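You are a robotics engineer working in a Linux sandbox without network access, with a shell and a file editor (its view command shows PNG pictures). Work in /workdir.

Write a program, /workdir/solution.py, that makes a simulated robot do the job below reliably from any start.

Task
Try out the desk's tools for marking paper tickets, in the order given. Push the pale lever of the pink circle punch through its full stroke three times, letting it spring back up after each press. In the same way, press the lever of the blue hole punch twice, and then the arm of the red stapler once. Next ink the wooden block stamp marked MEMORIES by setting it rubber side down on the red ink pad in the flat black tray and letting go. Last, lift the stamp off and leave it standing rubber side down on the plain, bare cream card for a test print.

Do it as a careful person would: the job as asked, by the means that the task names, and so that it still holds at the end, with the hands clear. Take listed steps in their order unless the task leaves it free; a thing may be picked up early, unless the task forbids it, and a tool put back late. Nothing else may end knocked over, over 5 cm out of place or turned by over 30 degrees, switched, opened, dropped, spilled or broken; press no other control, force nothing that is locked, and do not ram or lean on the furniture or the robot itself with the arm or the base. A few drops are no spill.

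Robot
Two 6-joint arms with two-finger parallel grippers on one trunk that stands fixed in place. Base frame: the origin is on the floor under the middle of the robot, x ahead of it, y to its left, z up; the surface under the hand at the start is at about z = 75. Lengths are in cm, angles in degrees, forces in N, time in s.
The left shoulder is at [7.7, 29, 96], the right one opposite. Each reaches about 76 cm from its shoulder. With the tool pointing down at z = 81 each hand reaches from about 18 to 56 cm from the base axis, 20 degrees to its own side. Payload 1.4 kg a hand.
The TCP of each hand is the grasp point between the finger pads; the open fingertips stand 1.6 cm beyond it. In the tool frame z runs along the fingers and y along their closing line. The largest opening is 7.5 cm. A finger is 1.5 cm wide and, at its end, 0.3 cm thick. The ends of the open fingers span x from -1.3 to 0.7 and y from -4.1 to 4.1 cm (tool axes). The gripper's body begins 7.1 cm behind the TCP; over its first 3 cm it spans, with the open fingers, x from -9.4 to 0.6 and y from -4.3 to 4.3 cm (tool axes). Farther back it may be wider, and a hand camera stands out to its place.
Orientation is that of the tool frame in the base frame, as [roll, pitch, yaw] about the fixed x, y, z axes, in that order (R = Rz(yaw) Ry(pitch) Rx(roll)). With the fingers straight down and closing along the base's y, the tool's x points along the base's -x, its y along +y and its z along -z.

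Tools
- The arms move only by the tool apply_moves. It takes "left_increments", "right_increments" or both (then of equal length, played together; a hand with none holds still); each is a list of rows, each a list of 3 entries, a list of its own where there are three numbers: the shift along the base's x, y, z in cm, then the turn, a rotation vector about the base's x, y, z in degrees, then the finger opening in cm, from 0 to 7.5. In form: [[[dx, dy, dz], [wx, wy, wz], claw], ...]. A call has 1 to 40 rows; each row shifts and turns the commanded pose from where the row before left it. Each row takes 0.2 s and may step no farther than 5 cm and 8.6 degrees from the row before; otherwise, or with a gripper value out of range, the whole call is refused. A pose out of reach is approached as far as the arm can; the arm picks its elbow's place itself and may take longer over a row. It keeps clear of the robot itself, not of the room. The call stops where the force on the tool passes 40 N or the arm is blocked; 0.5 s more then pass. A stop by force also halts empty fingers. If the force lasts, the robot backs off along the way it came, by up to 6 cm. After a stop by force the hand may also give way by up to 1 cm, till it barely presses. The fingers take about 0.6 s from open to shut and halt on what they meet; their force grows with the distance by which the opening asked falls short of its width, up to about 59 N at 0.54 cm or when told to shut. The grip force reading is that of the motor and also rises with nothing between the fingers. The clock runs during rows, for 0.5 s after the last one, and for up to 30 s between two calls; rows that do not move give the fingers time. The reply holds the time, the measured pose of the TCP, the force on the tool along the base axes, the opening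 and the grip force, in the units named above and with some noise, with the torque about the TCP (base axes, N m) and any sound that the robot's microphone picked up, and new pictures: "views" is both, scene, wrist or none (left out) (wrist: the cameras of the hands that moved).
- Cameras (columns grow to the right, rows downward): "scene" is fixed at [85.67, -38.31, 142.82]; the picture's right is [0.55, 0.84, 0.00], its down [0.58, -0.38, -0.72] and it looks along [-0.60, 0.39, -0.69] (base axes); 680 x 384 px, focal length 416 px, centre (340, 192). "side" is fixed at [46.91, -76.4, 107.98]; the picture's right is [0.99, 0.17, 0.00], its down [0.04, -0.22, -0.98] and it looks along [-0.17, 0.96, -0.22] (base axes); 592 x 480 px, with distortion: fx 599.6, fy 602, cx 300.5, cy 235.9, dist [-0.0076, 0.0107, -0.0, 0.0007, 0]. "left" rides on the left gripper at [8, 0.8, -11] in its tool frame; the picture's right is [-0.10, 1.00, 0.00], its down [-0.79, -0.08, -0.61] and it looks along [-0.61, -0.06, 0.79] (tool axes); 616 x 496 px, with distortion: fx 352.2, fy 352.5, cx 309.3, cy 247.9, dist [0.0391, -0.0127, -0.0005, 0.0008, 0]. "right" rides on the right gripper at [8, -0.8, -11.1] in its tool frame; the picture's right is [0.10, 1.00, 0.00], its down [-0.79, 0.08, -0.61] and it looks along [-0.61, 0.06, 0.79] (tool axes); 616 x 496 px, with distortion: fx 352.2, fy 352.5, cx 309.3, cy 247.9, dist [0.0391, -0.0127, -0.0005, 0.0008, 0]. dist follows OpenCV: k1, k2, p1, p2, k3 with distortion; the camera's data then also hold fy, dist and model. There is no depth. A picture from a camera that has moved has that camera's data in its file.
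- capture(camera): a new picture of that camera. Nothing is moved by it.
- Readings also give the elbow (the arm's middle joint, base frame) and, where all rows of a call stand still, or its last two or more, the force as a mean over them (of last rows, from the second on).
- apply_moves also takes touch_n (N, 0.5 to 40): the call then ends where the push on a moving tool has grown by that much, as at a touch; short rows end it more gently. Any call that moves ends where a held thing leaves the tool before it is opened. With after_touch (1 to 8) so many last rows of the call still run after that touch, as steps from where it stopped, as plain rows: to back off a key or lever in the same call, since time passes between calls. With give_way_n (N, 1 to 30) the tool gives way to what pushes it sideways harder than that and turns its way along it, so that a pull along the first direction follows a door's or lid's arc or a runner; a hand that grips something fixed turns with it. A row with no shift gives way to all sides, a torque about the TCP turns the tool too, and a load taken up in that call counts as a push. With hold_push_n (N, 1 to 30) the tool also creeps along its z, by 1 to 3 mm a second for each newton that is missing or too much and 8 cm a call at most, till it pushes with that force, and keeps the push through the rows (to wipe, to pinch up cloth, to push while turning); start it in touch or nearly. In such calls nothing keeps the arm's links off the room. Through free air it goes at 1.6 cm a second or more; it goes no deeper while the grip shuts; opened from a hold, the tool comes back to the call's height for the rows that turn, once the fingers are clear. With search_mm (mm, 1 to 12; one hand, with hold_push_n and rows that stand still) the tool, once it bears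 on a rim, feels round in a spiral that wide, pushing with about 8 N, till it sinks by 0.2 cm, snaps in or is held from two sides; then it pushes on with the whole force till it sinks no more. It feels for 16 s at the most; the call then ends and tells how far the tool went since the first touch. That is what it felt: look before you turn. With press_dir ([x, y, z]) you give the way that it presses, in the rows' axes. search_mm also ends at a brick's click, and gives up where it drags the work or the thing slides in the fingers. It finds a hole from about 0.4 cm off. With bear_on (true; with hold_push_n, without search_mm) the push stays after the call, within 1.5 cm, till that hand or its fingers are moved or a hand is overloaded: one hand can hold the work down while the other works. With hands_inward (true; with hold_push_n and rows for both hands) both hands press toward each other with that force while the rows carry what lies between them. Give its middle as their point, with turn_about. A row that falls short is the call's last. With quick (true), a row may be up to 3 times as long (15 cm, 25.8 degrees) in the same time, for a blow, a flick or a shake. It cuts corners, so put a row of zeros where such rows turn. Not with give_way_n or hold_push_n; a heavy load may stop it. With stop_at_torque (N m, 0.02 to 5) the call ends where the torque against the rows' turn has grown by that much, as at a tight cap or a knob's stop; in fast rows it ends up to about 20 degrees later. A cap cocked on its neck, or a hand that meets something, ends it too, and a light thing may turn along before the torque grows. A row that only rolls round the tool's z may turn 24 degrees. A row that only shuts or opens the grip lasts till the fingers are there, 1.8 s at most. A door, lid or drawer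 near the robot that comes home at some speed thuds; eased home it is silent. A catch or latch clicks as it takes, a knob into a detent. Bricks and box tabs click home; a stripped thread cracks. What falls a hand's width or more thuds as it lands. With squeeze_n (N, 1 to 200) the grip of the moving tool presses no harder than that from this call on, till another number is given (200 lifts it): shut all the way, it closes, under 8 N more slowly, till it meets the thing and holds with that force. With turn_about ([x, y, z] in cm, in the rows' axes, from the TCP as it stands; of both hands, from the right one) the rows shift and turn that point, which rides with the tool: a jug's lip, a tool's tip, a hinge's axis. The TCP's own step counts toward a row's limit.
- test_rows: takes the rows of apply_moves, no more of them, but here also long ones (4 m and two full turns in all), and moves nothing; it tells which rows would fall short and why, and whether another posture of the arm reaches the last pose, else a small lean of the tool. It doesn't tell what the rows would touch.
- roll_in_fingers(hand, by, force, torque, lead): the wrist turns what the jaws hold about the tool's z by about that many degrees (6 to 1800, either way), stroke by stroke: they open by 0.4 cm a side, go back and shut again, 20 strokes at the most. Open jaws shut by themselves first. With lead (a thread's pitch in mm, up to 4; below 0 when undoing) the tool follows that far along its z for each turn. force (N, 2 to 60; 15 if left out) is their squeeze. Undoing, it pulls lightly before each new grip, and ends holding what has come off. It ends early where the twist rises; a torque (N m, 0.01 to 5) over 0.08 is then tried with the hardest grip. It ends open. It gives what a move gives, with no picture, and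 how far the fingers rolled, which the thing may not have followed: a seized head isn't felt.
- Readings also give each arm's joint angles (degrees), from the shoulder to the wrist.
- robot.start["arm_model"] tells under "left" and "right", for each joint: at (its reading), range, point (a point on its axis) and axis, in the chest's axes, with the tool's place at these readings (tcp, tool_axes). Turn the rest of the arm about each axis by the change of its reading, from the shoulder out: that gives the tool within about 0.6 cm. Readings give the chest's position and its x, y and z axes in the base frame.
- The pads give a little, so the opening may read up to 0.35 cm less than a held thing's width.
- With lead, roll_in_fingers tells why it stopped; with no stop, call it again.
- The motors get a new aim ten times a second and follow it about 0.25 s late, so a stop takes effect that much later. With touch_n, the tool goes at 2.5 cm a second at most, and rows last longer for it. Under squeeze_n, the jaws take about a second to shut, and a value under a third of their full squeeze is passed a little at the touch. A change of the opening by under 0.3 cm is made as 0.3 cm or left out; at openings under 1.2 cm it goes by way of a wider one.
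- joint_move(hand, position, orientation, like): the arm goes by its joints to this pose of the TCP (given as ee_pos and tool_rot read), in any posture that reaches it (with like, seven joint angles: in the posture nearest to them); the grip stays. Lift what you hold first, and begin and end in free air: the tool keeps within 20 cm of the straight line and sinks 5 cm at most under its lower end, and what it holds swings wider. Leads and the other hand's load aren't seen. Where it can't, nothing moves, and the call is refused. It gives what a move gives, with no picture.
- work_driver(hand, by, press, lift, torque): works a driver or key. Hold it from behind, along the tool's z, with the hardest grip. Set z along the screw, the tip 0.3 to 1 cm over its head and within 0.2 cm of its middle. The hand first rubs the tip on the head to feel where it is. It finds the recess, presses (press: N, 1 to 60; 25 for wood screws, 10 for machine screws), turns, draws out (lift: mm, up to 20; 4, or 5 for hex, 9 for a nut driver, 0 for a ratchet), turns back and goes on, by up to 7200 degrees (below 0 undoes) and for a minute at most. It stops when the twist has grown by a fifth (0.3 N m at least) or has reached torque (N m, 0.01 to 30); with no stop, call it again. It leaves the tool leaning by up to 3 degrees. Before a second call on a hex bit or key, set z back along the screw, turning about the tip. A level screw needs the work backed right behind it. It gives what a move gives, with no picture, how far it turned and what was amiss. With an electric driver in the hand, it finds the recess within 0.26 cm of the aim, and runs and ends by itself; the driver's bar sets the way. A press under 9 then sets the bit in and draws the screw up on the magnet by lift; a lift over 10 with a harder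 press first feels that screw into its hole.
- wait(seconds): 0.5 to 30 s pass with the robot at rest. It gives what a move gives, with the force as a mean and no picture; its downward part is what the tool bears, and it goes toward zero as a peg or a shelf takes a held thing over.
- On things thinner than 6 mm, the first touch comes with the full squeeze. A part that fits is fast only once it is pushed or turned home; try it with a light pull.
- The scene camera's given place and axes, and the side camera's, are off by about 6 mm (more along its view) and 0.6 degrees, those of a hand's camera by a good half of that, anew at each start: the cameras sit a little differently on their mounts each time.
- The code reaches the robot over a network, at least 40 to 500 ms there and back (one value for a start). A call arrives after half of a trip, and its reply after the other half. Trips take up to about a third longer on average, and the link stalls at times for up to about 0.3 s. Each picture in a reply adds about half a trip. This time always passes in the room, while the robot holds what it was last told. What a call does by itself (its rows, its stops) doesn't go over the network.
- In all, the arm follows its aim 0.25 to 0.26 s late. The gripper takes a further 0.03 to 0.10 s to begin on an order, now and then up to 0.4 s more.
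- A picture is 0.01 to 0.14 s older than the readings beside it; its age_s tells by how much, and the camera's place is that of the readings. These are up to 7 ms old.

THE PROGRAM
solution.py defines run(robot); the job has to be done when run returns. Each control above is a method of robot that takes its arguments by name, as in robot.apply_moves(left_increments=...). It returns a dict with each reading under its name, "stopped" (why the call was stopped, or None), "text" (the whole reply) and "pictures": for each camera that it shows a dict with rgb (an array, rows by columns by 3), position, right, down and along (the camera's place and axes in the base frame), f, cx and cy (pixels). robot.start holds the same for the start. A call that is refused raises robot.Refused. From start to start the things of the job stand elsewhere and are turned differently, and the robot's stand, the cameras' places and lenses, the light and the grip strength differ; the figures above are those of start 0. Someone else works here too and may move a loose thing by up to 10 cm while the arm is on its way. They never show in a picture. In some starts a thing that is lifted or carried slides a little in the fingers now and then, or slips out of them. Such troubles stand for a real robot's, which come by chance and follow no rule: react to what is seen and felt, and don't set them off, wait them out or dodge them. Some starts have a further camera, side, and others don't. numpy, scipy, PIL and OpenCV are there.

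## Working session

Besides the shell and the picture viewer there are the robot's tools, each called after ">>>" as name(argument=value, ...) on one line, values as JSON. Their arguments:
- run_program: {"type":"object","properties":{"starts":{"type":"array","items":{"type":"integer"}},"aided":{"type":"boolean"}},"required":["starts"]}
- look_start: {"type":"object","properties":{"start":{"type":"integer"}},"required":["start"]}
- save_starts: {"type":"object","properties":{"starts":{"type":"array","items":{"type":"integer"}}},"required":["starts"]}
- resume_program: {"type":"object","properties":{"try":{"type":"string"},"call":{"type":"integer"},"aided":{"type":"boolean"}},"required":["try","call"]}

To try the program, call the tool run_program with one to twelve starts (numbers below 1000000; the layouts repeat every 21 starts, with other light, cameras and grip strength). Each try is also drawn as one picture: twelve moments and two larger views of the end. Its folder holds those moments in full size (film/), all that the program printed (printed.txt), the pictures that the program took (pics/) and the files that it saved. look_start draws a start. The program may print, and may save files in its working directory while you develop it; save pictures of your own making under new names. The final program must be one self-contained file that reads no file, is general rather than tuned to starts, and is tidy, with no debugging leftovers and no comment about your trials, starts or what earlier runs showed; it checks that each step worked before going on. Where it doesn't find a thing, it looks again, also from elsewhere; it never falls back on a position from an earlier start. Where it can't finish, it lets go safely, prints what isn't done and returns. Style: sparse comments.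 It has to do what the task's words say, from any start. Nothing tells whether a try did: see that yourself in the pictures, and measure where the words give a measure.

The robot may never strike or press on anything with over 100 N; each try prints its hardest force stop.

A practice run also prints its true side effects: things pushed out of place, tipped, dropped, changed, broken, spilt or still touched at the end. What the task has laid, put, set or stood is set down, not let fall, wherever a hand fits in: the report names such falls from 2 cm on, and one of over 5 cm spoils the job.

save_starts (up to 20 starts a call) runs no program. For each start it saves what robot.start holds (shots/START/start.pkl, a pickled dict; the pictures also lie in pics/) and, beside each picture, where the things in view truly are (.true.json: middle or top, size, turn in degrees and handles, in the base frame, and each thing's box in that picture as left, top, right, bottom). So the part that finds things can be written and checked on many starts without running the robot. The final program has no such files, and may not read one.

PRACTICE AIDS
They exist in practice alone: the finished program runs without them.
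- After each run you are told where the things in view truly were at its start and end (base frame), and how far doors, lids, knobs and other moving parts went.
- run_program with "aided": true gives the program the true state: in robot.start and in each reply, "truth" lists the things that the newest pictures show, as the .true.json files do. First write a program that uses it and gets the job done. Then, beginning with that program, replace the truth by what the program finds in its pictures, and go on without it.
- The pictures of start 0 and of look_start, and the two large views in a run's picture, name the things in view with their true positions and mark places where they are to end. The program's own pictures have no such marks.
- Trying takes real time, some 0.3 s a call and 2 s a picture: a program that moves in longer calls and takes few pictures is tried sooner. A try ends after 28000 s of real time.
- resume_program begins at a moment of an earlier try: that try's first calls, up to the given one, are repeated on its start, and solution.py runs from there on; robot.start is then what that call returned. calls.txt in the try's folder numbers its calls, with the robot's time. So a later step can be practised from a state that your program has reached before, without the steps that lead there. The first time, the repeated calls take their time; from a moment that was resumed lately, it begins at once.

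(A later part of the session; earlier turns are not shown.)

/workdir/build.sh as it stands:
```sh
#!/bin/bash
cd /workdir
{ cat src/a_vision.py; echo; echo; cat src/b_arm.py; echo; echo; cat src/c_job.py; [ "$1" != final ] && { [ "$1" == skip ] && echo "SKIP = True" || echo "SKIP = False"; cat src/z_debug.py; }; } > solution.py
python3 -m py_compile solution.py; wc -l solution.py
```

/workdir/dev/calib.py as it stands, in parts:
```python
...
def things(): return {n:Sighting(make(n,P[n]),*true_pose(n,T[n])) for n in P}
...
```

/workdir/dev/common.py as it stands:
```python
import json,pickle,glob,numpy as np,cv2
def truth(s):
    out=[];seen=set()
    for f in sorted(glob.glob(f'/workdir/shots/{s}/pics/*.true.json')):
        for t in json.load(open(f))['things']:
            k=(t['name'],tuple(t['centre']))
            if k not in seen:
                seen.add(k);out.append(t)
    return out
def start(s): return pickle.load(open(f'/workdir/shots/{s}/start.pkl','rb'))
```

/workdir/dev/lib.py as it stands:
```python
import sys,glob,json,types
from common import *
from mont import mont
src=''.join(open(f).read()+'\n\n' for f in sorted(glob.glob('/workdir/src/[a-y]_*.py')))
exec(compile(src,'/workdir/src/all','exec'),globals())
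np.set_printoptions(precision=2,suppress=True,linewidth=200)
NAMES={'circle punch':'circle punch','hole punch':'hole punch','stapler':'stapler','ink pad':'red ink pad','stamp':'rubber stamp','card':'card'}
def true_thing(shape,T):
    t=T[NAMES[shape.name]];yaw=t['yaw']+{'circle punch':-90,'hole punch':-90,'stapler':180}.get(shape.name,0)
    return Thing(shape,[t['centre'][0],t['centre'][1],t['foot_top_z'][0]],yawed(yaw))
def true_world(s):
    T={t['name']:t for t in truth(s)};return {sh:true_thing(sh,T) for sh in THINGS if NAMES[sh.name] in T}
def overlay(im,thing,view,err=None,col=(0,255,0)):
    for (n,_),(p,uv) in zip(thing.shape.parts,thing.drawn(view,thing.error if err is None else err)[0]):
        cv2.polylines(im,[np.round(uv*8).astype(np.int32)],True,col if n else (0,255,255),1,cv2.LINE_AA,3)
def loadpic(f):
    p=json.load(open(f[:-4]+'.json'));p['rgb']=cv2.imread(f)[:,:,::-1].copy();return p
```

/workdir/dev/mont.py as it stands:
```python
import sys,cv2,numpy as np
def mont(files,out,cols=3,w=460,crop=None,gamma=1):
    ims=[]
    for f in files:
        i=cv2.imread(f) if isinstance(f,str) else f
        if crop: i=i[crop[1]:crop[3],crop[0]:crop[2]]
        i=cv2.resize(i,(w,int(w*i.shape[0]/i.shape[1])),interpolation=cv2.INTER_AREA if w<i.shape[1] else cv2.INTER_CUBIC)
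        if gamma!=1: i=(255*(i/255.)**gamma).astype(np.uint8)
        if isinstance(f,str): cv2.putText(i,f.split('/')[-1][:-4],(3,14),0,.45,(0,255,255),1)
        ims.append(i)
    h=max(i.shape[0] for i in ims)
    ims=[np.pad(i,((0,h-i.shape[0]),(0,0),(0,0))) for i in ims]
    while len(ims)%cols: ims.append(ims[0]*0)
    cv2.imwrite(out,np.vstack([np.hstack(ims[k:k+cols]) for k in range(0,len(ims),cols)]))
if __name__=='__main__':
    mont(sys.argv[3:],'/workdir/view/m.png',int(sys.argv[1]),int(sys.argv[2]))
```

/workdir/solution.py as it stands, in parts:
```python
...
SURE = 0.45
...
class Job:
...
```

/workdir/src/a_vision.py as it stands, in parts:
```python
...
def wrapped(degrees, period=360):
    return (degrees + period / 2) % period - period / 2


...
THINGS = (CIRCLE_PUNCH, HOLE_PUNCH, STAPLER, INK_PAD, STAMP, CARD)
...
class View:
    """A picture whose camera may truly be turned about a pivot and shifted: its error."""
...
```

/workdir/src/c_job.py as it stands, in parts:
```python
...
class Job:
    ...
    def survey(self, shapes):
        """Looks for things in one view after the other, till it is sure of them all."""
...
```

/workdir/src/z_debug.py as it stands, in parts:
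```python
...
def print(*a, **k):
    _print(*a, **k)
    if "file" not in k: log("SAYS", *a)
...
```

```bash
cd /workdir; sed -n 331,800p src/c_job.py; cat src/z_debug.py
```

```text
            raise Mishap(f"no hand can take the stamp to the {target.name}")
        self.things[STAMP] = way
        return arm, grip

    def look_ahead(self):
        """Makes those spots on the pad dear from which it is hard to get the stamp to the card."""
        self.find(CARD)
        pad = self.find(INK_PAD)
        places, yaws, cost = spots_on(INK_PAD)
        for yaw in np.unique(yaws % 180):
            stamp = Thing(STAMP, *pad.world(places[0] * UP, yawed(yaw)))
            cost[yaws % 180 == yaw] += min(self.plan_grip(self.arms, stamp, CARD)[0], 2.5)
        self.spots[INK_PAD] = places, yaws, cost - cost.min()

    def widest(self, arm, place, axes, width):
        """The widest opening that keeps the fingers clear of what stands round the stamp."""
        openings = np.linspace(WIDE, width + 1.2, 6)
        gaps = [arm.clearance(place[None], axes[None], self.obstacles(STAMP, INK_PAD, CARD), opening)[0]
                for opening in openings]
        return openings[np.argmin(risk(np.array(gaps)) + risk((openings - width) / 2))]

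    # Moving the stamp

    def close_on(self, arm, grip):
        arm.set_fingers(0.0)
        if abs(arm.width - width_at(grip) + 0.1) > 0.5:
            arm.set_fingers(self.widest(arm, *arm.pose, width_at(grip)))
            raise Mishap("the fingers missed the stamp")
        arm.grip = grip
        self.things.pop(STAMP)

    def check_hold(self, arm):
        """Looks at how the stamp sits in the fingers; tells how far it has slid."""
        view, before = arm.view(EXACT), arm.grip
        fit = track(arm.held, view, GRIPPED, arm.axes, reach=1.2)
        if fit.score > LIKELY:
            arm.grip = fit.own(*arm.pose)
        return np.linalg.norm(arm.grip[0] - before[0]) + 0.1 * angle_between(arm.grip[1], before[1])

    def pick(self, target):
        self.find(STAMP)
        arm, grip = self.choose_grip(self.arms, target)
        arm.set_fingers(WIDE)
        self.look_from_afar(arm, STAMP, self.things[STAMP].world(*grip)[1])
        arm, grip = self.choose_grip([arm], target)

        def grasp():
            return self.things[STAMP].world(*grip)

        arm.set_fingers(self.widest(arm, *grasp(), width_at(grip)))
        self.close_in(arm, STAMP, grasp)
        arm.steer(*arm.raised(*grasp(), 2.2), slack=0.6)
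        arm.steer(*grasp(), pace=0.7)
        self.close_on(arm, grip)
        arm.rise(3.0)
        return arm

    def plan_meeting(self, giver, taker):
        """A pose for the stamp that is low over the desk and that both hands reach with ease."""
        x, y, lift, yaw = combinations(np.arange(28, 62, 3), np.arange(-15, 16, 3), (4, 7, 10), np.arange(0, 360, 15))
        places, axes = np.c_[x, y, DESK + lift], yawed(yaw)
        hands = [(arm, *hand_at(places, axes, grip, (0, 90)))
                 for arm, grip in ((giver, giver.grip), (taker, taking_grip(giver.grip)), (taker, WATCHING))]
        cost = 0.02 * lift + 0.002 * np.abs(wrapped(yaw + 90 * np.sign(giver.points[0, 1])))
        for (arm, spots, turns), back in itertools.product(hands, (0, 5)):
            cost = cost + 20 * risk(arm.leeway(spots - back * turns[:, :, 2], turns) / 1.5)
        good = np.argsort(cost)[:1500]
        for arm, spots, turns in hands:
            cost[good] += 20 * risk(arm.clearance(spots[good], turns[good], self.obstacles(), WIDE, arm.grip))
        best = good[np.argmin(cost[good])]
        return places[best], axes[best]

    def hand_over(self, giver):
        taker = self.other(giver)
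        meeting = self.plan_meeting(giver, taker)
        taker.set_fingers(WIDE)
        taker.travel(*hand_at(*meeting, WATCHING), self.obstacles(), 1.0)
        giver.travel(*hand_at(*meeting, giver.grip, (0, 90)), self.obstacles(), 0.7)
        try:
            self.take(taker, giver)
            giver.grip = None
            giver.set_fingers(WIDE)
        finally:
            self.things.pop(STAMP, None)
            empty = self.other(self.holder or giver)
            empty.steer(empty.place - 6 * empty.axes[:, 2], empty.axes, within=1.0)
        return taker

    def take(self, taker, giver):
        """Shuts the free hand on the end of the stamp that the other holds out."""
        self.check_hold(giver)
        self.things[STAMP] = giver.held
        stamp = self.sight_held(taker, GRIPPED * [1, 1, 1, 2, 20, 1], giver.held.axes)
        pitch = stamp.axes[2, 0] - giver.held.axes[2, 0]
        grip = taking_grip((giver.grip[0], turn([0, pitch, 0]) @ giver.grip[1]))
        if not grip:
            raise Mishap("the stamp has slid in the fingers")
        place, axes = stamp.world(*grip)
        taker.steer(place - 3.5 * axes[:, 2], axes, within=0.4)
        taker.steer(*self.sight_held(taker, UNTURNED / 20, LEVEL).world(*grip), pace=0.7)
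        self.close_on(taker, grip)

    def sight_held(self, taker, doubt, frame):
        view = taker.view((0.02, 0.5))
        fit = self.things[STAMP] = track(self.things[STAMP], view, doubt, frame)
        if fit.score < LIKELY:
            raise Mishap("the stamp is not to be seen in the other hand")
        taker.correct(view, fit.error)
        return fit

    def put(self, arm, target):
        def goal():
            return hand_at(*self.things[target].world(*spot), arm.grip)

        spot = self.best_spot(arm, target, arm.grip)[1]
        self.look_from_afar(arm, target, goal()[1])
        spot = self.best_spot(arm, target, arm.grip)[1]
        self.close_in(arm, target, goal)
        if self.check_hold(arm) > 1.2:
            raise Mishap("the stamp has slid in the fingers")
        arm.steer(*arm.raised(*goal(), 1.5), within=0.25, slack=0.5)
        self.set_down(arm, goal()[0][2])
        self.let_go(arm, top_of(self.things[target]))

    def set_down(self, arm, height):
        """Lowers the stamp till it bears, then takes the push off again."""
        start = arm.place[2]
        for steps in range(1, 15):
            before = arm.place[2]
            arm.lower(0.4)
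            above, halted = arm.place[2] - height, before - arm.place[2] < 0.15
            if halted and (arm.push > 3.8 and above < 0.5 or arm.push > 6 and above < 1.5):
                arm.lower(start - arm.place[2] - 0.4 * steps + 0.2)
                return
            if arm.push > 8 or above < -1.5:
                break
        raise Mishap("the stamp did not come to rest where it should")

    def let_go(self, arm, level):
        stamp, width = arm.held, width_at(arm.grip)
        if stamp.upright:
            self.things[STAMP] = Thing(STAMP, np.r_[stamp.middle[:2], level], yawed(stamp.yaw))
        arm.grip = None
        arm.set_fingers(self.widest(arm, *arm.pose, width))
        arm.rise(5.0)

    def stand_stamp(self, target):
        """Stands the stamp on the pad or the card, lets go, and looks whether it stands there."""
        self.find(target)
        if target is INK_PAD:
            self.look_ahead()
        arm = self.holder or self.pick(target)
        self.check_hold(arm)
        handing, direct = self.handing_cost(arm, target, arm.grip), self.best_spot(arm, target, arm.grip)[0]
        if min(handing, direct) > REGRIP_COST + self.regrips:
            self.regrips += 1
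            self.put_back(arm)
            raise Mishap("the stamp needs a new grip")
        if handing < direct:
            self.fumbles += 1
            arm = self.hand_over(arm)
            self.fumbles -= 1
            self.check_hold(arm)
        self.put(arm, target)
        self.look_from_afar(arm, STAMP, arm.axes)
        stamp, ground = self.things[STAMP], self.things[target]
        if not stamp.upright or rim_left(target, ground.local(stamp.place), stamp.yaw - ground.yaw) < -0.4:
            raise Mishap(f"the stamp does not stand wholly on the {target.name}")

    def make_print(self):
        """Takes the stamp to the card, by way of the pad if it has been anywhere else since."""
        if not self.holder and not (self.find(STAMP).upright and self.under(self.things[STAMP])):
            self.stand_stamp(INK_PAD)
        self.stand_stamp(CARD)

    def put_back(self, arm):
        """Stands the stamp on the pad, or else on a bare part of the desk."""
        if INK_PAD in self.things and self.best_spot(arm, INK_PAD, arm.grip)[0] < 4:
            return self.put(arm, INK_PAD)
        self.park(self.other(arm))
        bare = desk_plan()[::4, ::4][bare_desk(next(self.views()), 21)[::4, ::4] > 0]
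        if not len(bare):
            raise Mishap("no bare part of the desk is to be seen")
        yaws = np.arange(0, 360, 15)
        places, axes = hand_at(np.repeat(bare, len(yaws), 0), yawed(np.tile(yaws, len(bare))), arm.grip)
        # The next grip may need the hand to lean another way.
        cost = self.hazard(arm, places, axes, WIDE) + 0.02 * np.abs(np.linalg.norm(places - arm.points[0], axis=1) - 36)
        best = np.argmin(cost)
        arm.travel(*arm.raised(places[best], axes[best], 2.0), self.obstacles(), 0.7)
        self.set_down(arm, places[best, 2])
        self.let_go(arm, DESK)

    # Putting it together

    def draw_back(self):
        """Lifts both hands clear, and parks those that are empty."""
        for arm in self.arms:
            try:
                if arm.place[2] < DESK + 10:
                    arm.rise(4.0)
                if not arm.grip:
                    self.park(arm)
            except Mishap as why:
                print(f"Also, {why}.")

    def attempt(self, action, *args):
        for _ in range(8):
            try:
                return action(*args)
            except Mishap as why:
                print(f"Trying again: {why}.")
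                self.draw_back()
        return action(*args)

    def work(self):
        steps = [
            ("three strokes of the circle punch", self.press, CIRCLE_PUNCH, 3),
            ("two strokes of the hole punch", self.press, HOLE_PUNCH, 2),
            ("one stroke of the stapler", self.press, STAPLER, 1),
            ("inking the stamp", self.stand_stamp, INK_PAD),
            ("standing the stamp on the card", self.make_print),
        ]
        try:
            self.survey(THINGS)
            while steps:
                self.attempt(*steps[0][1:])
                steps.pop(0)
        except Mishap as why:
            print(f"Stopped: {why}. Not done: {', '.join(step[0] for step in steps)}.")
        try:
            if self.holder:
                self.put_back(self.holder)
        except Mishap as why:
            print(f"The stamp could not be put down: {why}.")
        self.draw_back()


def run(robot):
    Job(robot).work()


# ---- development hooks
import sys, time, pickle, copy
np.set_printoptions(precision=2, suppress=True, linewidth=220)
LOG = open("log.txt", "w")
def log(*a):
    print(*a, file=LOG, flush=True)
class Proxy:
    def __init__(s, robot):
        s.robot, s.start, s.Refused, s.n = robot, robot.start, robot.Refused, 0
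    def __getattr__(s, name):
        def call(**k):
            r = getattr(s.robot, name)(**k); s.n += 1; s.last = r
            f = sys._getframe(1); chain = []
            while f and len(chain) < 5 and f.f_code.co_name not in ("work", "attempt"):
                if f.f_code.co_name not in ("play", "wrapper"): chain.append(f.f_code.co_name)
                f = f.f_back
            side = "left" if "left_increments" in k or k.get("camera") == "left" else "right"
            rows = k.get(side + "_increments", [])
            d = np.sum([x[0] for x in rows], 0) if rows else ""
            extra = [l for l in r["text"].split("\n") if not l.startswith(("left", "right", "chest", "clock"))]
            if name != "wait": log("  #%d t%.0f" % (s.n, r.get("clock", 0)), "<".join(chain[:3]), k.get("camera", side[0]), len(rows) or "", d, "p", r.get(side + "_ee_pos"), "F", r.get(side + "_mean force", r.get(side + "_wrist_force")), "w", r.get(side + "_gripper_width"), " ".join(extra)[:260] if name != "capture" else "")
            return r
        return call
_refine, _view, FITS, SHOT = refine, Arm.view, [], [0]
def refine(thing, view, *a, **k):
    f = _refine(thing, view, *a, **k); g = Thing(f.shape, f.place, f.axes); g.score, g.error = f.score, f.error
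    g.guess = (thing.place.copy(), thing.axes.copy(), thing.shape.parts[-1]); FITS.append((g, copy.copy(view), f.place.copy())); return f
def save_fit(tag):
    if not FITS: return
    view = FITS[-1][1]; im = view.rgb[:, :, ::-1].copy(); SHOT[0] += 1
    im[view.free == 0] = im[view.free == 0] // 2 + np.uint8([60, 0, 0])
    keep = []
    for name in dict.fromkeys(x[0].shape.name for x in FITS):
        f, view, place = max([x for x in FITS if x[0].shape.name == name], key=lambda x: x[0].score - 0.06 * x[0].upright - np.linalg.norm(x[0].axes[:, 2] - x[0].guess[1][:, 2]))
        for (n, _), (p, uv) in zip(f.parts(view), f.drawn(view, f.error)[0]):
            cv2.polylines(im, [np.round(uv * 8).astype(np.int32)], True, (0, 255, 0) if n else (0, 255, 255), 1, cv2.LINE_AA, 3)
        log("FIT", SHOT[0], tag, name + ("" if f.upright else " FALLEN%s" % np.round(f.axes[2]).astype(int)) + ("*" if len(f.shape.parts) == 3 and name == "stamp" else ""), "%.2f" % f.score, place, "yaw %.0f pitch %.0f" % (f.yaw, np.degrees(f.axes[2, 0])), "err", np.degrees(f.error[:2]), "%.2f" % f.error[5])
        keep.append((view.place, view.axes, view.pivot, view.doubt, name, place, f.axes, f.error, f.guess, tag))
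    cv2.putText(im, "%s %.2f" % (tag, f.score), (150, 22), 0, 0.8, (0, 0, 255), 2)
    cv2.imwrite("fit%02d.jpg" % SHOT[0], im)
    pickle.dump((cv2.imencode(".png", view.rgb)[1], np.packbits(view.free), view.focal, view.centre, view.radial, keep), open("fit%02d.pkl" % SHOT[0], "wb"))
def hook(cls, name, after):
    plain = getattr(cls, name)
    def wrapper(self, *a, **k):
        del FITS[:]; t = time.process_time(); out = None
        try:
            out = plain(self, *a, **k); return out
        finally:
            after(self, a, out, time.process_time() - t)
    setattr(cls, name, wrapper)
def tilt_of(axes): return "head %.0f tilt %.0f" % (wrapped(heading_of(axes[:, 1]) - 90), np.degrees(np.arctan2(-axes[2, 0], -axes[2, 2])))
def held_text(h): return "grip %s %s" % (h[0], tilt_of(h[1])) if h else "none"
hook(Job, "sight", lambda s, a, o, t: (save_fit("sight"), log("   off", a[0].off_place, np.degrees(rotvec_of(a[0].off_axes)), "change", o)))
hook(Job, "sight_held", lambda s, a, o, t: (save_fit("held"), log("   off", a[0].off_place)))
hook(Job, "check_hold", lambda s, a, o, t: (save_fit("hold"), log("   ", held_text(a[0].grip))))
hook(Job, "survey", lambda s, a, o, t: log("SURVEY %.1fs" % t, *["%s %s %.0f %.2f;" % (k.name, v.place, v.yaw, v.score) for k, v in s.things.items()]))
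hook(Job, "choose_grip", lambda s, a, o, t: log("GRIP %.1fs" % t, *((o[0].side, o[1][0], tilt_of(s.things[STAMP].axes @ o[1][1]), "w%.0f" % width_at(o[1]), "direct %.2f handing %.2f" % (s.best_spot(o[0], a[1], o[1])[0], s.handing_cost(o[0], a[1], o[1]))) if o else ())))
hook(Job, "look_ahead", lambda s, a, o, t: log("AHEAD %.1fs" % t))
hook(Job, "close_on", lambda s, a, o, t: log("CLOSE", a[0].side, held_text(a[1]), "F", a[0].state[a[0].side + "_wrist_force"], "w", a[0].width))
hook(Job, "plan_press", lambda s, a, o, t: log("PRESS", a[0].shape.name, *((o[0].side, tilt_of(o[1])) if o else ())))
hook(Job, "set_down", lambda s, a, o, t: log("DOWN miss %.2f" % (a[0].place[2] - a[1]), tilt_of(a[0].axes), "room", a[0].clearance(a[0].place[None], a[0].axes[None], s.obstacles(STAMP, INK_PAD, CARD), 3.0), "leeway %.1f" % a[0].leeway(*a[0].pose)))
hook(Job, "plan_meeting", lambda s, a, o, t: log("MEET %.1fs" % t, o[0], heading_of(o[1][:, 0])))
_lower = Arm.lower
def lower(self, by, *a, **k):
    f = sys._getframe(1)
    if by < -2 and "sunk" in f.f_locals: log("STROKE sunk %.2f force %.1f pushed %.1f firm %d" % (f.f_locals["sunk"], self.push, -by, f.f_locals["firm"]))
    return _lower(self, by, *a, **k)
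Arm.lower = lower
if SKIP: Job.press = lambda *a: None
_print = print
def print(*a, **k):
    _print(*a, **k)
    if "file" not in k: log("SAYS", *a)
_run = run
def run(robot):
    _run(Proxy(robot))
```

```bash
cd /workdir/dev; cat mock.py | head -80; (time OMP_NUM_THREADS=1 timeout 560 python3 mock.py 2 5 6:move) 2>&1 | tail -30
```

```text
"""Ideal kinematic stand-in for the robot, for smoke tests: mock.py start[:event] ..."""
from lib import *
import copy
RGB={'pink':(190,90,120),'pale':(225,225,220),'dark':(35,35,38),'blue':(60,80,170),'red':(150,45,48),'brick':(150,78,66),'wood':(175,135,90),'cream':(226,213,194),None:(120,120,120)}
class Mock:
    class Refused(Exception): pass
    def __init__(s,k,event=''):
        s.s0=start(k); s.world=true_world(k); s.event=event; s.calls=0; s.strokes={x:0 for x in LEVERS}; s.down=None; s.notes=[]
        s.cmd={};s.pose={};s.w={};s.F={};s.mount={};s.hold={};s.lifts=0;s.carried=0
        for h in ('left','right'):
            p=np.array(s.s0[h+'_ee_pos']);a=Rotation.from_euler('xyz',s.s0[h+'_tool_rot'],degrees=True).as_matrix()
            s.cmd[h]=[p,a];s.pose[h]=(p,a);s.w[h]=7.5;s.F[h]=0
            cp,ca=camera_pose(s.s0['pictures'][h]);s.mount[h]=((cp-p)@a,a.T@ca)
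        s.start=dict(s.s0,pictures={c:s.picture(c) for c in s.s0['pictures']})
    def picture(s,c):
        p=dict(s.s0['pictures'][c])
        if c in s.pose:
            q,a=s.pose[c];ca=a@s.mount[c][1];p.update(position=q+a@s.mount[c][0],right=ca[:,0],down=ca[:,1],along=ca[:,2])
        v=View(p);im=np.full(p['rgb'].shape,222,np.uint8)
        things=sorted(s.world.values(),key=lambda t:(t.shape is not CARD,t.shape is not INK_PAD,-np.linalg.norm(t.place-v.place)))
        if c in s.pose: things.append(Thing(hand_shape(s.w[c]),*s.pose[c]))
        for t in things:
            if ((t.at(t.shape.points)-v.place)@v.axes[:,2]).min()<1 and t.shape.name!='hand': continue
            parts=t.shape.parts
            if t.shape is STAMP: parts=[('brick',parts[0][1]),parts[1]][::1 if t.local(v.place)[2]>0.3 else -1]
            for n,pts in parts:
                cv2.fillConvexPoly(im,cv2.convexHull(np.round(v.project(t.at(pts))*8).astype(np.int32)),RGB[n],cv2.LINE_AA,3)
        p['rgb']=im;return p
    def reply(s):
        s.calls+=1;r={'stopped':None,'text':'','pictures':{}}
        assert s.calls<1500
        for h,(p,a) in s.pose.items():
            r[h+'_ee_pos']=list(p);r[h+'_tool_rot']=list(Rotation.from_matrix(a).as_euler('xyz',degrees=True));r[h+'_gripper_width']=s.w[h];r[h+'_wrist_force']=[0,0,s.F[h]]
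        return r
    def wait(s,seconds): return s.reply()
    def capture(s,camera): return {'pictures':{camera:s.picture(camera)}}
    def level(s,p):
        pad=s.world[INK_PAD];return 76.6 if (np.abs(pad.local(p))[:2]<[4.4,3]).all() else 75.0
    def settle(s,axes=None):
        t=s.world[STAMP];c=t.at([0,0,1.25]);a=t.axes if axes is None else axes
        k=np.argmax(np.abs(a[2]));up=a[:,k]*np.sign(a[2,k]);a=Rotation.align_vectors([UP],[up])[0].as_matrix()@a
        t.axes=a;t.place=c-a@[0,0,1.25];drop=t.at(STAMP.points)[:,2].min()-s.level(c);t.place[2]-=drop
        s.notes.append('rest %s drop %.1f up %s'%(np.round(c[:2],1),drop,np.round(a[2]).astype(int)))
    def apply_moves(s,**k):
        (key,rows),=[(a,b) for a,b in k.items() if a.endswith('increments')];h=key[:-11];st=s.world[STAMP]
        assert 1<=len(rows)<=40
        for d,w,claw in rows:
            assert np.linalg.norm(d)<=5 and np.linalg.norm(w)<=8.6 and 0<=claw<=7.5,(d,w,claw)
            c=s.cmd[h];c[0]=c[0]+d;c[1]=turn(np.radians(w))@c[1];p,a=c[0].copy(),c[1];s.F[h]=0
            tip=p+1.6*a[:,2]
            for sh,(spot,stroke,force) in LEVERS.items():
                top=s.world[sh].at(spot)
                if np.linalg.norm((tip-top)[:2])<1.5 and tip[2]<top[2]:
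                    over=top[2]-stroke-tip[2];s.F[h]=5*max(over,0)+5;p[2]+=max(over,0)
                    if over>1 and s.down is not sh: s.down=sh;s.strokes[sh]+=1
                elif s.down is sh and s.w[h]<1: s.down=None
            if h in s.hold and len(s.hold)==1:
                st.axes=a@s.hold[h][1].T;st.place=p-st.axes@s.hold[h][0];under=s.level(st.place)-st.at(STAMP.points)[:,2].min()
                if under>0: p[2]+=under;st.place[2]+=under;s.F[h]=4*under
                s.carried+=np.linalg.norm(d)
                if s.event.startswith('slip') and s.lifts==int(s.event[4]) and s.carried>float(s.event[6:] or 12):
                    roll={'u':[0,0,0],'s':[90,0,0],'t':[180,0,0],'e':[0,90,0]}[s.event[5]];s.hold.clear();s.event='';s.settle(yawed(st.yaw+25)@turn(np.radians(roll)));s.w[h]=0
            s.pose[h]=(p,a)
            if claw<s.w[h] and h not in s.hold:
                g=st.own(p,a);wid=np.abs(g[1][:,1])@[6,3,2.5];s.w[h]=claw
                if s.w[h]<wid and (np.abs(st.local(p+0.7*a[:,2])-[0,0,1.25])<[3,1.8,1.6]).all(): s.hold[h]=g;s.w[h]=wid-0.1;s.lifts+=1;s.carried=0
            elif claw>s.w[h]:
                s.w[h]=claw
                if s.hold.pop(h,None) and not s.hold: s.settle()
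            if s.event=='move' and np.linalg.norm(p-st.place)<9: s.event='';st.place=st.place+[1,6,0];st.axes=yawed(20)@st.axes
        return s.reply()
def one(arg):
    import io,contextlib,traceback
    k,_,ev=arg.partition(':');m=Mock(int(k),ev);out=io.StringIO()
    with contextlib.redirect_stdout(out):
        try: run(m)
        except Exception: print(traceback.format_exc()[-700:])
    st=m.world[STAMP]
    return '%s calls %d strokes %s lifts %d off card %s up %.2f held %s %s\n%s'%(arg,m.calls,list(m.strokes.values()),m.lifts,np.round(m.world[CARD].local(st.place),1),st.axes[2,2],list(m.hold),m.notes if ev else '',out.getvalue())
if __name__=='__main__':
2 calls 172 strokes [3, 2, 1] lifts 3 off card [-0.  0.  0.] up 1.00 held [] 
5 calls 160 strokes [3, 2, 1] lifts 2 off card [-0.5  0.1  0. ] up 1.00 held [] 
6:move calls 184 strokes [3, 2, 1] lifts 3 off card [-0.5 -0.5  0. ] up 1.00 held [] ['rest [49.4 42.7] drop 0.2 up [0 0 1]', 'rest [63.4 -6.7] drop 0.0 up [0 0 1]']
Trying again: the stamp has been moved.


real	0m41.142s
user	0m55.131s
sys	0m2.968s
```

```bash
cd /workdir/dev; cat t_search.py; cat sum.py; cat scen_tumble.py
```

```text
from lib import *
import time
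from multiprocessing import Pool
cv2.setNumThreads(1)
def one(a):
    s,cam=a;W=true_world(s);v=View(start(s)['pictures'][cam]);out=[]
    for sh in THINGS:
        if sh not in W: continue
        t0=time.time();f=search(sh,v);t=W[sh];tm=refine(t,v)
        out.append((s,cam,sh.name,f.score if f else -1,*( (f.place-t.place)[:2] if f else (99,99)),wrapped(f.yaw-t.yaw,sh.period) if f else 0,tm.score,time.time()-t0,*(f.place[:2] if f else (0,0))))
    return out
if __name__=='__main__':
    cams=sys.argv[1].split(',');S=range(int(sys.argv[2]),int(sys.argv[3]))
    R=sum(Pool(2).map(one,[(s,c) for s in S for c in cams]),[])
    for cam in cams:
      for sh in THINGS:
        r=[x for x in R if x[2]==sh.name and x[1]==cam];a=np.array([x[3:] for x in r]);d=np.hypot(a[:,1],a[:,2]);ok=(d<3)&(abs(a[:,3])<20)
        print(cam,sh.name,f'ok {ok.sum()}/{len(r)} score',np.percentile(a[ok,0],[0,10,50]),'dist',np.percentile(d[ok],[50,90,100]),'yaw',np.percentile(abs(a[ok,3]),[50,90,100]),'t',a[:,5].mean().round(2))
        for x,o in zip(r,ok):
            if not o and (cam=='scene' or x[3]>.45): print('     BAD',x[0],np.array(x[3:]))
import sys,re,glob
for d in sys.argv[2:]:
  for r in sorted(glob.glob('/workdir/runs/'+d)):
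    print('==',r.split('/')[-1]); on=False
    for l in open(r+'/log.txt'):
        on=on or l.startswith(sys.argv[1])
        if not on or l.startswith(('  #','   off','SURVEY','AHEAD')): continue
        l=re.sub(' +',' ',l.rstrip()).replace('[ ','[').replace(' ]',']'); l=re.sub(r' err \[-?0\. -?0\.\] -?0\.00','',l); l=re.sub(r' pitch -?0\b','',l)
        if l.startswith('FIT') and ('sight ink' in l or 'sight card' in l or 'punch' in l or 'stapler' in l) and float(re.search(r' (-?\d\.\d\d) \[',l)[1])>0.7: continue
        print(l[:130])

def tumble_in(job, turns, endways=False, then=None):
    """Dev only: moves the stamp to a free place and tips it over by dead reckoning."""
    job.survey(THINGS)
    arm = job.pick(INK_PAD); job.check_hold(arm)
    place = np.array([36.0, 33.0, DESK]) if not hasattr(job, "site") else job.site
    head = arm.bearing(place)
    opts = [hand_at(place, yawed(head + k + (0 if endways else 90)), arm.grip) for k in (0, 180)]
    p, a = max(opts, key=lambda o: arm.leeway(*o))
    arm.travel(*arm.raised(p, a, 2.0), job.obstacles(), 0.4); job.set_down(arm, p[2]); job.let_go(arm, DESK)
    job.sight(arm, STAMP)
    c = job.things.pop(STAMP).at([0, 0, 1.25]); shots = []
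    for k in range(turns):
        a = pointing(head, -25); p = c - 0.6 * a[:, 2]
        arm.set_fingers(WIDE); arm.travel(*arm.raised(p, a, 3.5), job.obstacles(), 0.3); arm.steer(p, a, pace=0.7); arm.set_fingers(0.0)
        log("TUMBLE width", arm.width); arm.rise(4.0)
        a = pointing(head, 55); c = np.r_[c[:2], DESK + (3.0 if endways else 1.5 if k == 0 else 1.25)]; p = c - 0.6 * a[:, 2] + 0.3 * UP
        arm.steer(p + 4 * UP, a); arm.steer(p, a, pace=0.7); arm.set_fingers(WIDE); arm.rise(5.0)
        if then: then(job, arm, c, k)
    job.draw_back()
def shoot(job, arm, c, k):
    t = Thing(STAMP, c - 1.25 * UP, np.eye(3))
    for h, tl in ((-70, 0), (0, 10), (70, 0), (130, -10)):
        arm.travel(*arm.lookout(t, pointing(h, tl), job.obstacles()), job.obstacles() + [t], 1.0)
        v = arm.view(); pickle.dump((v, c, k), open("tum_%d_%d.pkl" % (k, h), "wb")) if False else None
        pickle.dump((v.rgb, v.free, v.place, v.axes, v.pivot, v.focal, v.centre, v.radial, c), open("tum_%d_h%d.pkl" % (k, h), "wb"))
    job.park(arm)
    for n, v in zip(range(1), job.views()):
        pickle.dump((v.rgb, v.free, v.place, v.axes, v.pivot, v.focal, v.centre, v.radial, c), open("tum_%d_f%d.pkl" % (k, n), "wb"))
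```

```bash
cd /workdir/dev; cat lib.py; cat > t_survey.py <<'EOF'
from lib import *
from multiprocessing import Pool
cv2.setNumThreads(1)
def one(s):
    s0=start(s);W=true_world(s)
    j=Job.__new__(Job);j.things={};j.missed={sh:[] for sh in THINGS};used=[]
    def views():
        for c in ('scene','side'):
            if c in s0['pictures']: used.append(c); yield View(s0['pictures'][c])
        used.append('HAND')
    j.views=views;j.survey(THINGS);out=[]
    for sh in THINGS:
        f=j.things.get(sh);t=W.get(sh)
        if t is None: out.append('%s: no truth'%sh.name);continue
        if f is None: out.append('%s MISSING'%sh.name);continue
        d=np.linalg.norm(f.place-t.place);y=wrapped(f.yaw-t.yaw,sh.period)
        if d>3 or abs(y)>15 or f.score<SURE or not f.upright: out.append('%s d%.1f yaw%.0f s%.2f up%d'%(sh.name,d,y,f.score,f.upright))
    return s,used,out
if __name__=='__main__':
    for r in Pool(2).map(one,range(int(sys.argv[1]),int(sys.argv[2]))):
        if r[2] or len(r[1])>1: print(r)
EOF
ls ../shots | wc -l; time OMP_NUM_THREADS=1 python3 t_survey.py 0 40
```

```text
import sys,glob,json,types
from common import *
from mont import mont
src=''.join(open(f).read()+'\n\n' for f in sorted(glob.glob('/workdir/src/[a-y]_*.py')))
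exec(compile(src,'/workdir/src/all','exec'),globals())
np.set_printoptions(precision=2,suppress=True,linewidth=200)
NAMES={'circle punch':'circle punch','hole punch':'hole punch','stapler':'stapler','ink pad':'red ink pad','stamp':'rubber stamp','card':'card'}
def true_thing(shape,T):
    t=T[NAMES[shape.name]];yaw=t['yaw']+{'circle punch':-90,'hole punch':-90,'stapler':180}.get(shape.name,0)
    return Thing(shape,[t['centre'][0],t['centre'][1],t['foot_top_z'][0]],yawed(yaw))
def true_world(s):
    T={t['name']:t for t in truth(s)};return {sh:true_thing(sh,T) for sh in THINGS if NAMES[sh.name] in T}
def overlay(im,thing,view,err=None,col=(0,255,0)):
    for (n,_),(p,uv) in zip(thing.shape.parts,thing.drawn(view,thing.error if err is None else err)[0]):
        cv2.polylines(im,[np.round(uv*8).astype(np.int32)],True,col if n else (0,255,255),1,cv2.LINE_AA,3)
def loadpic(f):
    p=json.load(open(f[:-4]+'.json'));p['rgb']=cv2.imread(f)[:,:,::-1].copy();return p
40
(2, ['scene', 'side'], [])
(7, ['scene', 'side'], [])
(32, ['scene', 'side'], [])
(33, ['scene'], ['stapler d1.6 yaw-179 s0.81 up1'])
(34, ['scene', 'side'], [])
real	1m25.482s
user	2m45.793s
sys	0m0.984s
```

```bash
cd /workdir/dev; (time OMP_NUM_THREADS=1 timeout 560 python3 mock.py 3:slip1t12 0:slip2s30 7:slip1e20 9:slip2u15) 2>&1 | tail -30
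```

```text
3:slip1t12 calls 195 strokes [3, 2, 1] lifts 4 off card [1. 0. 0.] up 1.00 held [] ['rest [41.  19.8] drop 8.6 up [ 0  0 -1]', 'rest [38.  39.9] drop 0.2 up [-1  0  0]', 'rest [49.7 29.4] drop 0.2 up [0 0 1]', 'rest [62.7 -3. ] drop 0.0 up [0 0 1]']
Trying again: the stamp slipped out of the fingers.
Trying again: the stamp needs a new grip.
0:slip2s30 calls 232 strokes [3, 2, 1] lifts 5 off card [ 0. -0.  0.] up 1.00 held [] ['rest [45.5 26.3] drop 0.2 up [0 0 1]', 'rest [55.7  3.3] drop 6.5 up [0 1 0]', 'rest [36.1 44. ] drop 0.6 up [0 0 1]', 'rest [45.4 26.3] drop 0.2 up [0 0 1]', 'rest [ 57.5 -10.5] drop 0.2 up [0 0 1]']
Trying again: the stamp slipped out of the fingers.
Trying again: the stamp needs a new grip.
7:slip1e20 calls 195 strokes [3, 2, 1] lifts 4 off card [0.  0.5 0. ] up 1.00 held [] ['rest [36. 22.] drop 7.3 up [-1  0  0]', 'rest [38. 40.] drop 0.1 up [-1  0  0]', 'rest [40.5 27.9] drop 0.2 up [0 0 1]', 'rest [ 53.3 -11.5] drop 0.0 up [0 0 1]']
Trying again: the stamp slipped out of the fingers.
Trying again: the stamp needs a new grip.
9:slip2u15 calls 201 strokes [3, 2, 1] lifts 4 off card [-0.5 -0.   0. ] up 1.00 held [] ['rest [48.  23.8] drop 0.2 up [0 0 1]', 'rest [55.1 15. ] drop 5.9 up [0 0 1]', 'rest [48.1 23.7] drop 0.2 up [0 0 1]', 'rest [63.4 -6.1] drop 0.0 up [0 0 1]']
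Trying again: the stamp slipped out of the fingers.


real	1m21.223s
user	2m26.129s
sys	0m4.449s
```

```bash
cd /workdir; ./build.sh skip; ls runs | tail -12; tail -5 runs/020_start42/calls.txt
```

```text
1414 solution.py
018_start202
018_start303
018_start404
018_start47
018_start505
019_start0
020_start0
020_start42
020_start63
020_start84
021_start42
022_start63
94 177.0 s wait
95 177.1 s capture
96 183.7 s apply_moves
97 183.8 s capture
98 184.0 s capture
```

>>> resume_program(try="020_start42", call=63)

```text
start 42: the program ran to its end; ended at 315 s after 113 calls; force stops 0; side effects: none; picture: runs/023_start42/film.png
truly, at the start (base frame, cm): punch lever middle [44.5, -5.0, 80.8], turned to -14.0 degrees (shut -14.0, open 0.0); hole punch lever middle [43.0, -22.0, 80.8], turned to -0.0 degrees (shut 0.0, open 16.0); stapler arm middle [42.0, 9.9, 79.1], turned to -0.0 degrees (shut 0.0, open 9.0); rubber stamp middle [32.0, 9.4, 76.2], turned 145.0 degrees; red ink pad middle [45.7, 26.4, 75.8], turned -137.0 degrees; card middle [57.5, -10.5, 75.0], turned 89.0 degrees; punch ram middle [44.0, -5.0, 78.8], slid to 1.22 (shut -0.1, open 1.4); card strip middle [41.2, -7.0, 76.2], turned -90.0 degrees; stapler middle [42.0, 10.0, 76.6], turned -90.0 degrees; hole punch middle [44.0, -22.0, 76.9], turned -90.0 degrees; circle punch middle [42.8, -5.0, 77.5], turned -90.0 degrees; self-adhesive button middle [62.1, 27.5, 75.4], turned -70.0 degrees; card strip middle [58.0, -36.5, 75.0], turned -93.0 degrees
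truly, at the end (base frame, cm): punch lever middle [44.5, -5.0, 80.8], turned to -14.0 degrees (shut -14.0, open 0.0); hole punch lever middle [43.0, -22.0, 80.8], turned to -0.0 degrees (shut 0.0, open 16.0); stapler arm middle [42.0, 9.9, 79.1], turned to -0.0 degrees (shut 0.0, open 9.0); rubber stamp middle [57.9, -11.0, 76.3], turned -98.0 degrees; red ink pad middle [45.7, 26.3, 75.8], turned -137.0 degrees; card middle [57.6, -10.4, 75.0], turned 91.0 degrees; hole punch middle [44.0, -22.0, 76.9], turned -90.0 degrees; black paper offcut middle [56.6, 58.6, 75.0], its own corners [[52.5, 59.2, 75.0], [55.8, 55.1, 75.0], [60.4, 57.5, 75.0], [57.6, 62.7, 75.0]], 100% lying open; card strip middle [58.0, -36.5, 75.0], turned -93.0 degrees; paper word strip middle [56.0, 61.4, 75.1], its own corners [[55.8, 62.8, 75.1], [55.7, 60.0, 75.1], [56.2, 59.9, 75.1], [56.3, 62.8, 75.1]], 100% lying open; paper label middle [56.9, 60.8, 75.2], its own corners [[56.9, 62.2, 75.2], [56.4, 59.5, 75.2], [56.9, 59.3, 75.2], [57.4, 62.1, 75.2]], 100% lying open; film strip paper middle [59.3, 53.9, 75.0], its own corners [[56.6, 54.8, 75.0], [57.7, 51.6, 75.0], [62.0, 53.1, 75.0], [61.0, 56.3, 75.0]], 100% lying open; paper camera middle [59.3, 56.2, 75.2], its own corners [[57.5, 58.4, 75.2], [56.4, 55.8, 75.2], [61.1, 53.9, 75.2], [62.2, 56.5, 75.3]], 100% lying open; seat ticket middle [59.2, 61.1, 75.2], its own corners [[58.0, 63.3, 75.2], [58.6, 58.6, 75.2], [60.2, 58.9, 75.2], [60.1, 63.6, 75.2]], 100% lying open; white tape roll middle [59.5, 61.8, 75.7], turned -90.0 degrees; starry paper card middle [58.8, 62.6, 75.1], its own corners [[56.7, 66.1, 75.1], [56.3, 58.6, 75.1], [61.0, 59.1, 75.2], [61.2, 66.6, 75.2]], 100% lying open
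truly, parts that move: punch lever turns from -14 (shut) to 0 (open) degrees: -14 at the start, -14 to -14 on the way, -14 at the end; hole punch lever turns from 0 (shut) to 16 (open) degrees: -0 at the start, -0 to -0 on the way, -0 at the end; stapler arm turns from 0 (shut) to 9 (open) degrees: -0 at the start, -0 to -0 on the way, -0 at the end; punch ram slides from -1 (shut) to 14 (open) mm: 12.2 at the start, 12.2 to 12.2 on the way, 12.2 at the end
```

>>> resume_program(try="020_start63", call=65)

```text
start 63: the program ran to its end; ended at 273 s after 92 calls; force stops 0; side effects: none; picture: runs/024_start63/film.png
truly, at the start (base frame, cm): punch lever middle [44.5, -5.0, 80.8], turned to -14.0 degrees (shut -14.0, open 0.0); hole punch lever middle [43.0, -22.0, 80.8], turned to -0.0 degrees (shut 0.0, open 16.0); stapler arm middle [42.0, 9.9, 79.1], turned to -0.0 degrees (shut 0.0, open 9.0); rubber stamp middle [32.0, 9.4, 76.2], turned 145.0 degrees; red ink pad middle [45.7, 26.4, 75.8], turned -137.0 degrees; card middle [57.5, -10.5, 75.0], turned 89.0 degrees; stapler middle [42.0, 10.0, 76.6], turned -90.0 degrees; punch ram middle [44.0, -5.0, 78.8], slid to 1.22 (shut -0.1, open 1.4); card strip middle [41.2, -7.0, 76.2], turned -90.0 degrees; hole punch middle [44.0, -22.0, 76.9], turned -90.0 degrees; circle punch middle [42.8, -5.0, 77.5], turned -90.0 degrees; self-adhesive button middle [62.1, 27.5, 75.4], turned -70.0 degrees; card strip middle [58.0, -36.5, 75.0], turned -93.0 degrees; self-adhesive button middle [66.5, -18.5, 75.3], turned -40.0 degrees; heart sticker middle [65.3, 25.0, 75.2], turned -90.0 degrees; short piece of twine middle [64.1, 28.7, 75.3]
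truly, at the end (base frame, cm): punch lever middle [44.5, -5.0, 80.8], turned to -14.0 degrees (shut -14.0, open 0.0); hole punch lever middle [43.0, -22.0, 80.8], turned to -0.0 degrees (shut 0.0, open 16.0); stapler arm middle [42.0, 9.9, 79.1], turned to -0.0 degrees (shut 0.0, open 9.0); rubber stamp middle [57.7, -10.7, 76.3], turned -98.0 degrees; red ink pad middle [45.7, 26.3, 75.8], turned -137.0 degrees; card middle [57.6, -10.4, 75.0], turned 89.0 degrees; hole punch middle [44.0, -22.0, 76.9], turned -90.0 degrees; card strip middle [58.0, -36.5, 75.0], turned -93.0 degrees
truly, parts that move: punch lever turns from -14 (shut) to 0 (open) degrees: -14 at the start, -14 to -14 on the way, -14 at the end; hole punch lever turns from 0 (shut) to 16 (open) degrees: -0 at the start, -0 to -0 on the way, -0 at the end; stapler arm turns from 0 (shut) to 9 (open) degrees: -0 at the start, -0 to -0 on the way, -0 at the end; punch ram slides from -1 (shut) to 14 (open) mm: 12.2 at the start, 12.2 to 12.2 on the way, 12.2 at the end
```

>>> resume_program(try="020_start84", call=87)

```text
start 84: the program ran to its end; ended at 513 s after 156 calls; force stops 0; side effects: none; picture: runs/025_start84/film.png
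truly, at the start (base frame, cm): punch lever middle [44.5, -5.0, 80.8], turned to -14.0 degrees (shut -14.0, open 0.0); hole punch lever middle [43.0, -22.0, 80.8], turned to -0.0 degrees (shut 0.0, open 16.0); stapler arm middle [42.0, 9.9, 79.1], turned to -0.0 degrees (shut 0.0, open 9.0); rubber stamp middle [32.0, 9.4, 76.2], turned 145.0 degrees; red ink pad middle [45.7, 26.4, 75.8], turned -137.0 degrees; card middle [57.5, -10.5, 75.0], turned 89.0 degrees; punch ram middle [44.0, -5.0, 78.8], slid to 1.22 (shut -0.1, open 1.4); card strip middle [41.2, -7.0, 76.2], turned -90.0 degrees; hole punch middle [44.0, -22.0, 76.9], turned -90.0 degrees; circle punch middle [42.8, -5.0, 77.5], turned -90.0 degrees; stapler middle [42.0, 10.0, 76.6], turned -90.0 degrees; card strip middle [58.0, -36.5, 75.0], turned -93.0 degrees; self-adhesive button middle [66.5, -18.5, 75.3], turned -40.0 degrees; self-adhesive button middle [67.0, -8.5, 75.3], turned -90.0 degrees; self-adhesive button middle [67.5, -13.5, 75.3], turned -65.0 degrees; self-adhesive button middle [62.1, 27.5, 75.4], turned -70.0 degrees
truly, at the end (base frame, cm): punch lever middle [44.5, -5.0, 80.8], turned to -14.0 degrees (shut -14.0, open 0.0); hole punch lever middle [43.0, -22.0, 80.8], turned to -0.0 degrees (shut 0.0, open 16.0); stapler arm middle [42.0, 9.9, 79.1], turned to -0.0 degrees (shut 0.0, open 9.0); rubber stamp middle [58.1, -9.2, 76.3], turned 111.0 degrees; red ink pad middle [46.0, 26.6, 75.8], turned -138.0 degrees; card middle [57.6, -10.6, 75.0], turned 90.0 degrees; hole punch middle [44.0, -22.0, 76.9], turned -90.0 degrees; black paper offcut middle [56.6, 58.6, 75.0], its own corners [[52.5, 59.2, 75.0], [55.8, 55.1, 75.0], [60.4, 57.5, 75.0], [57.6, 62.7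, 75.0]], 100% lying open; card strip middle [58.0, -36.5, 75.0], turned -93.0 degrees; film strip paper middle [59.3, 53.9, 75.0], its own corners [[56.6, 54.8, 75.0], [57.7, 51.6, 75.0], [62.0, 53.1, 75.0], [61.0, 56.3, 75.0]], 100% lying open; paper camera middle [59.3, 56.2, 75.2], its own corners [[57.5, 58.4, 75.2], [56.4, 55.8, 75.2], [61.1, 53.9, 75.2], [62.2, 56.5, 75.3]], 100% lying open; seat ticket middle [59.2, 61.1, 75.2], its own corners [[58.0, 63.3, 75.2], [58.6, 58.6, 75.2], [60.2, 58.9, 75.2], [60.1, 63.6, 75.2]], 100% lying open; white tape roll middle [59.5, 61.8, 75.7], turned -90.0 degrees; starry paper card middle [58.8, 62.6, 75.1], its own corners [[56.7, 66.1, 75.1], [56.3, 58.6, 75.1], [61.0, 59.1, 75.2], [61.2, 66.6, 75.2]], 100% lying open; paper ticket middle [59.5, 61.9, 75.2], its own corners [[57.6, 62.7, 75.2], [59.6, 59.7, 75.2], [61.4, 61.0, 75.3], [59.4, 64.0, 75.2]], 100% lying open
truly, parts that move: punch lever turns from -14 (shut) to 0 (open) degrees: -14 at the start, -14 to -14 on the way, -14 at the end; hole punch lever turns from 0 (shut) to 16 (open) degrees: -0 at the start, -0 to -0 on the way, -0 at the end; stapler arm turns from 0 (shut) to 9 (open) degrees: -0 at the start, -0 to -0 on the way, -0 at the end; punch ram slides from -1 (shut) to 14 (open) mm: 12.2 at the start, 12.2 to 12.2 on the way, 12.2 at the end
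Trying again: the stamp needs a new grip.
Trying again: the stamp has slid in the fingers.
Trying again: the stamp has slid in the fingers.
```

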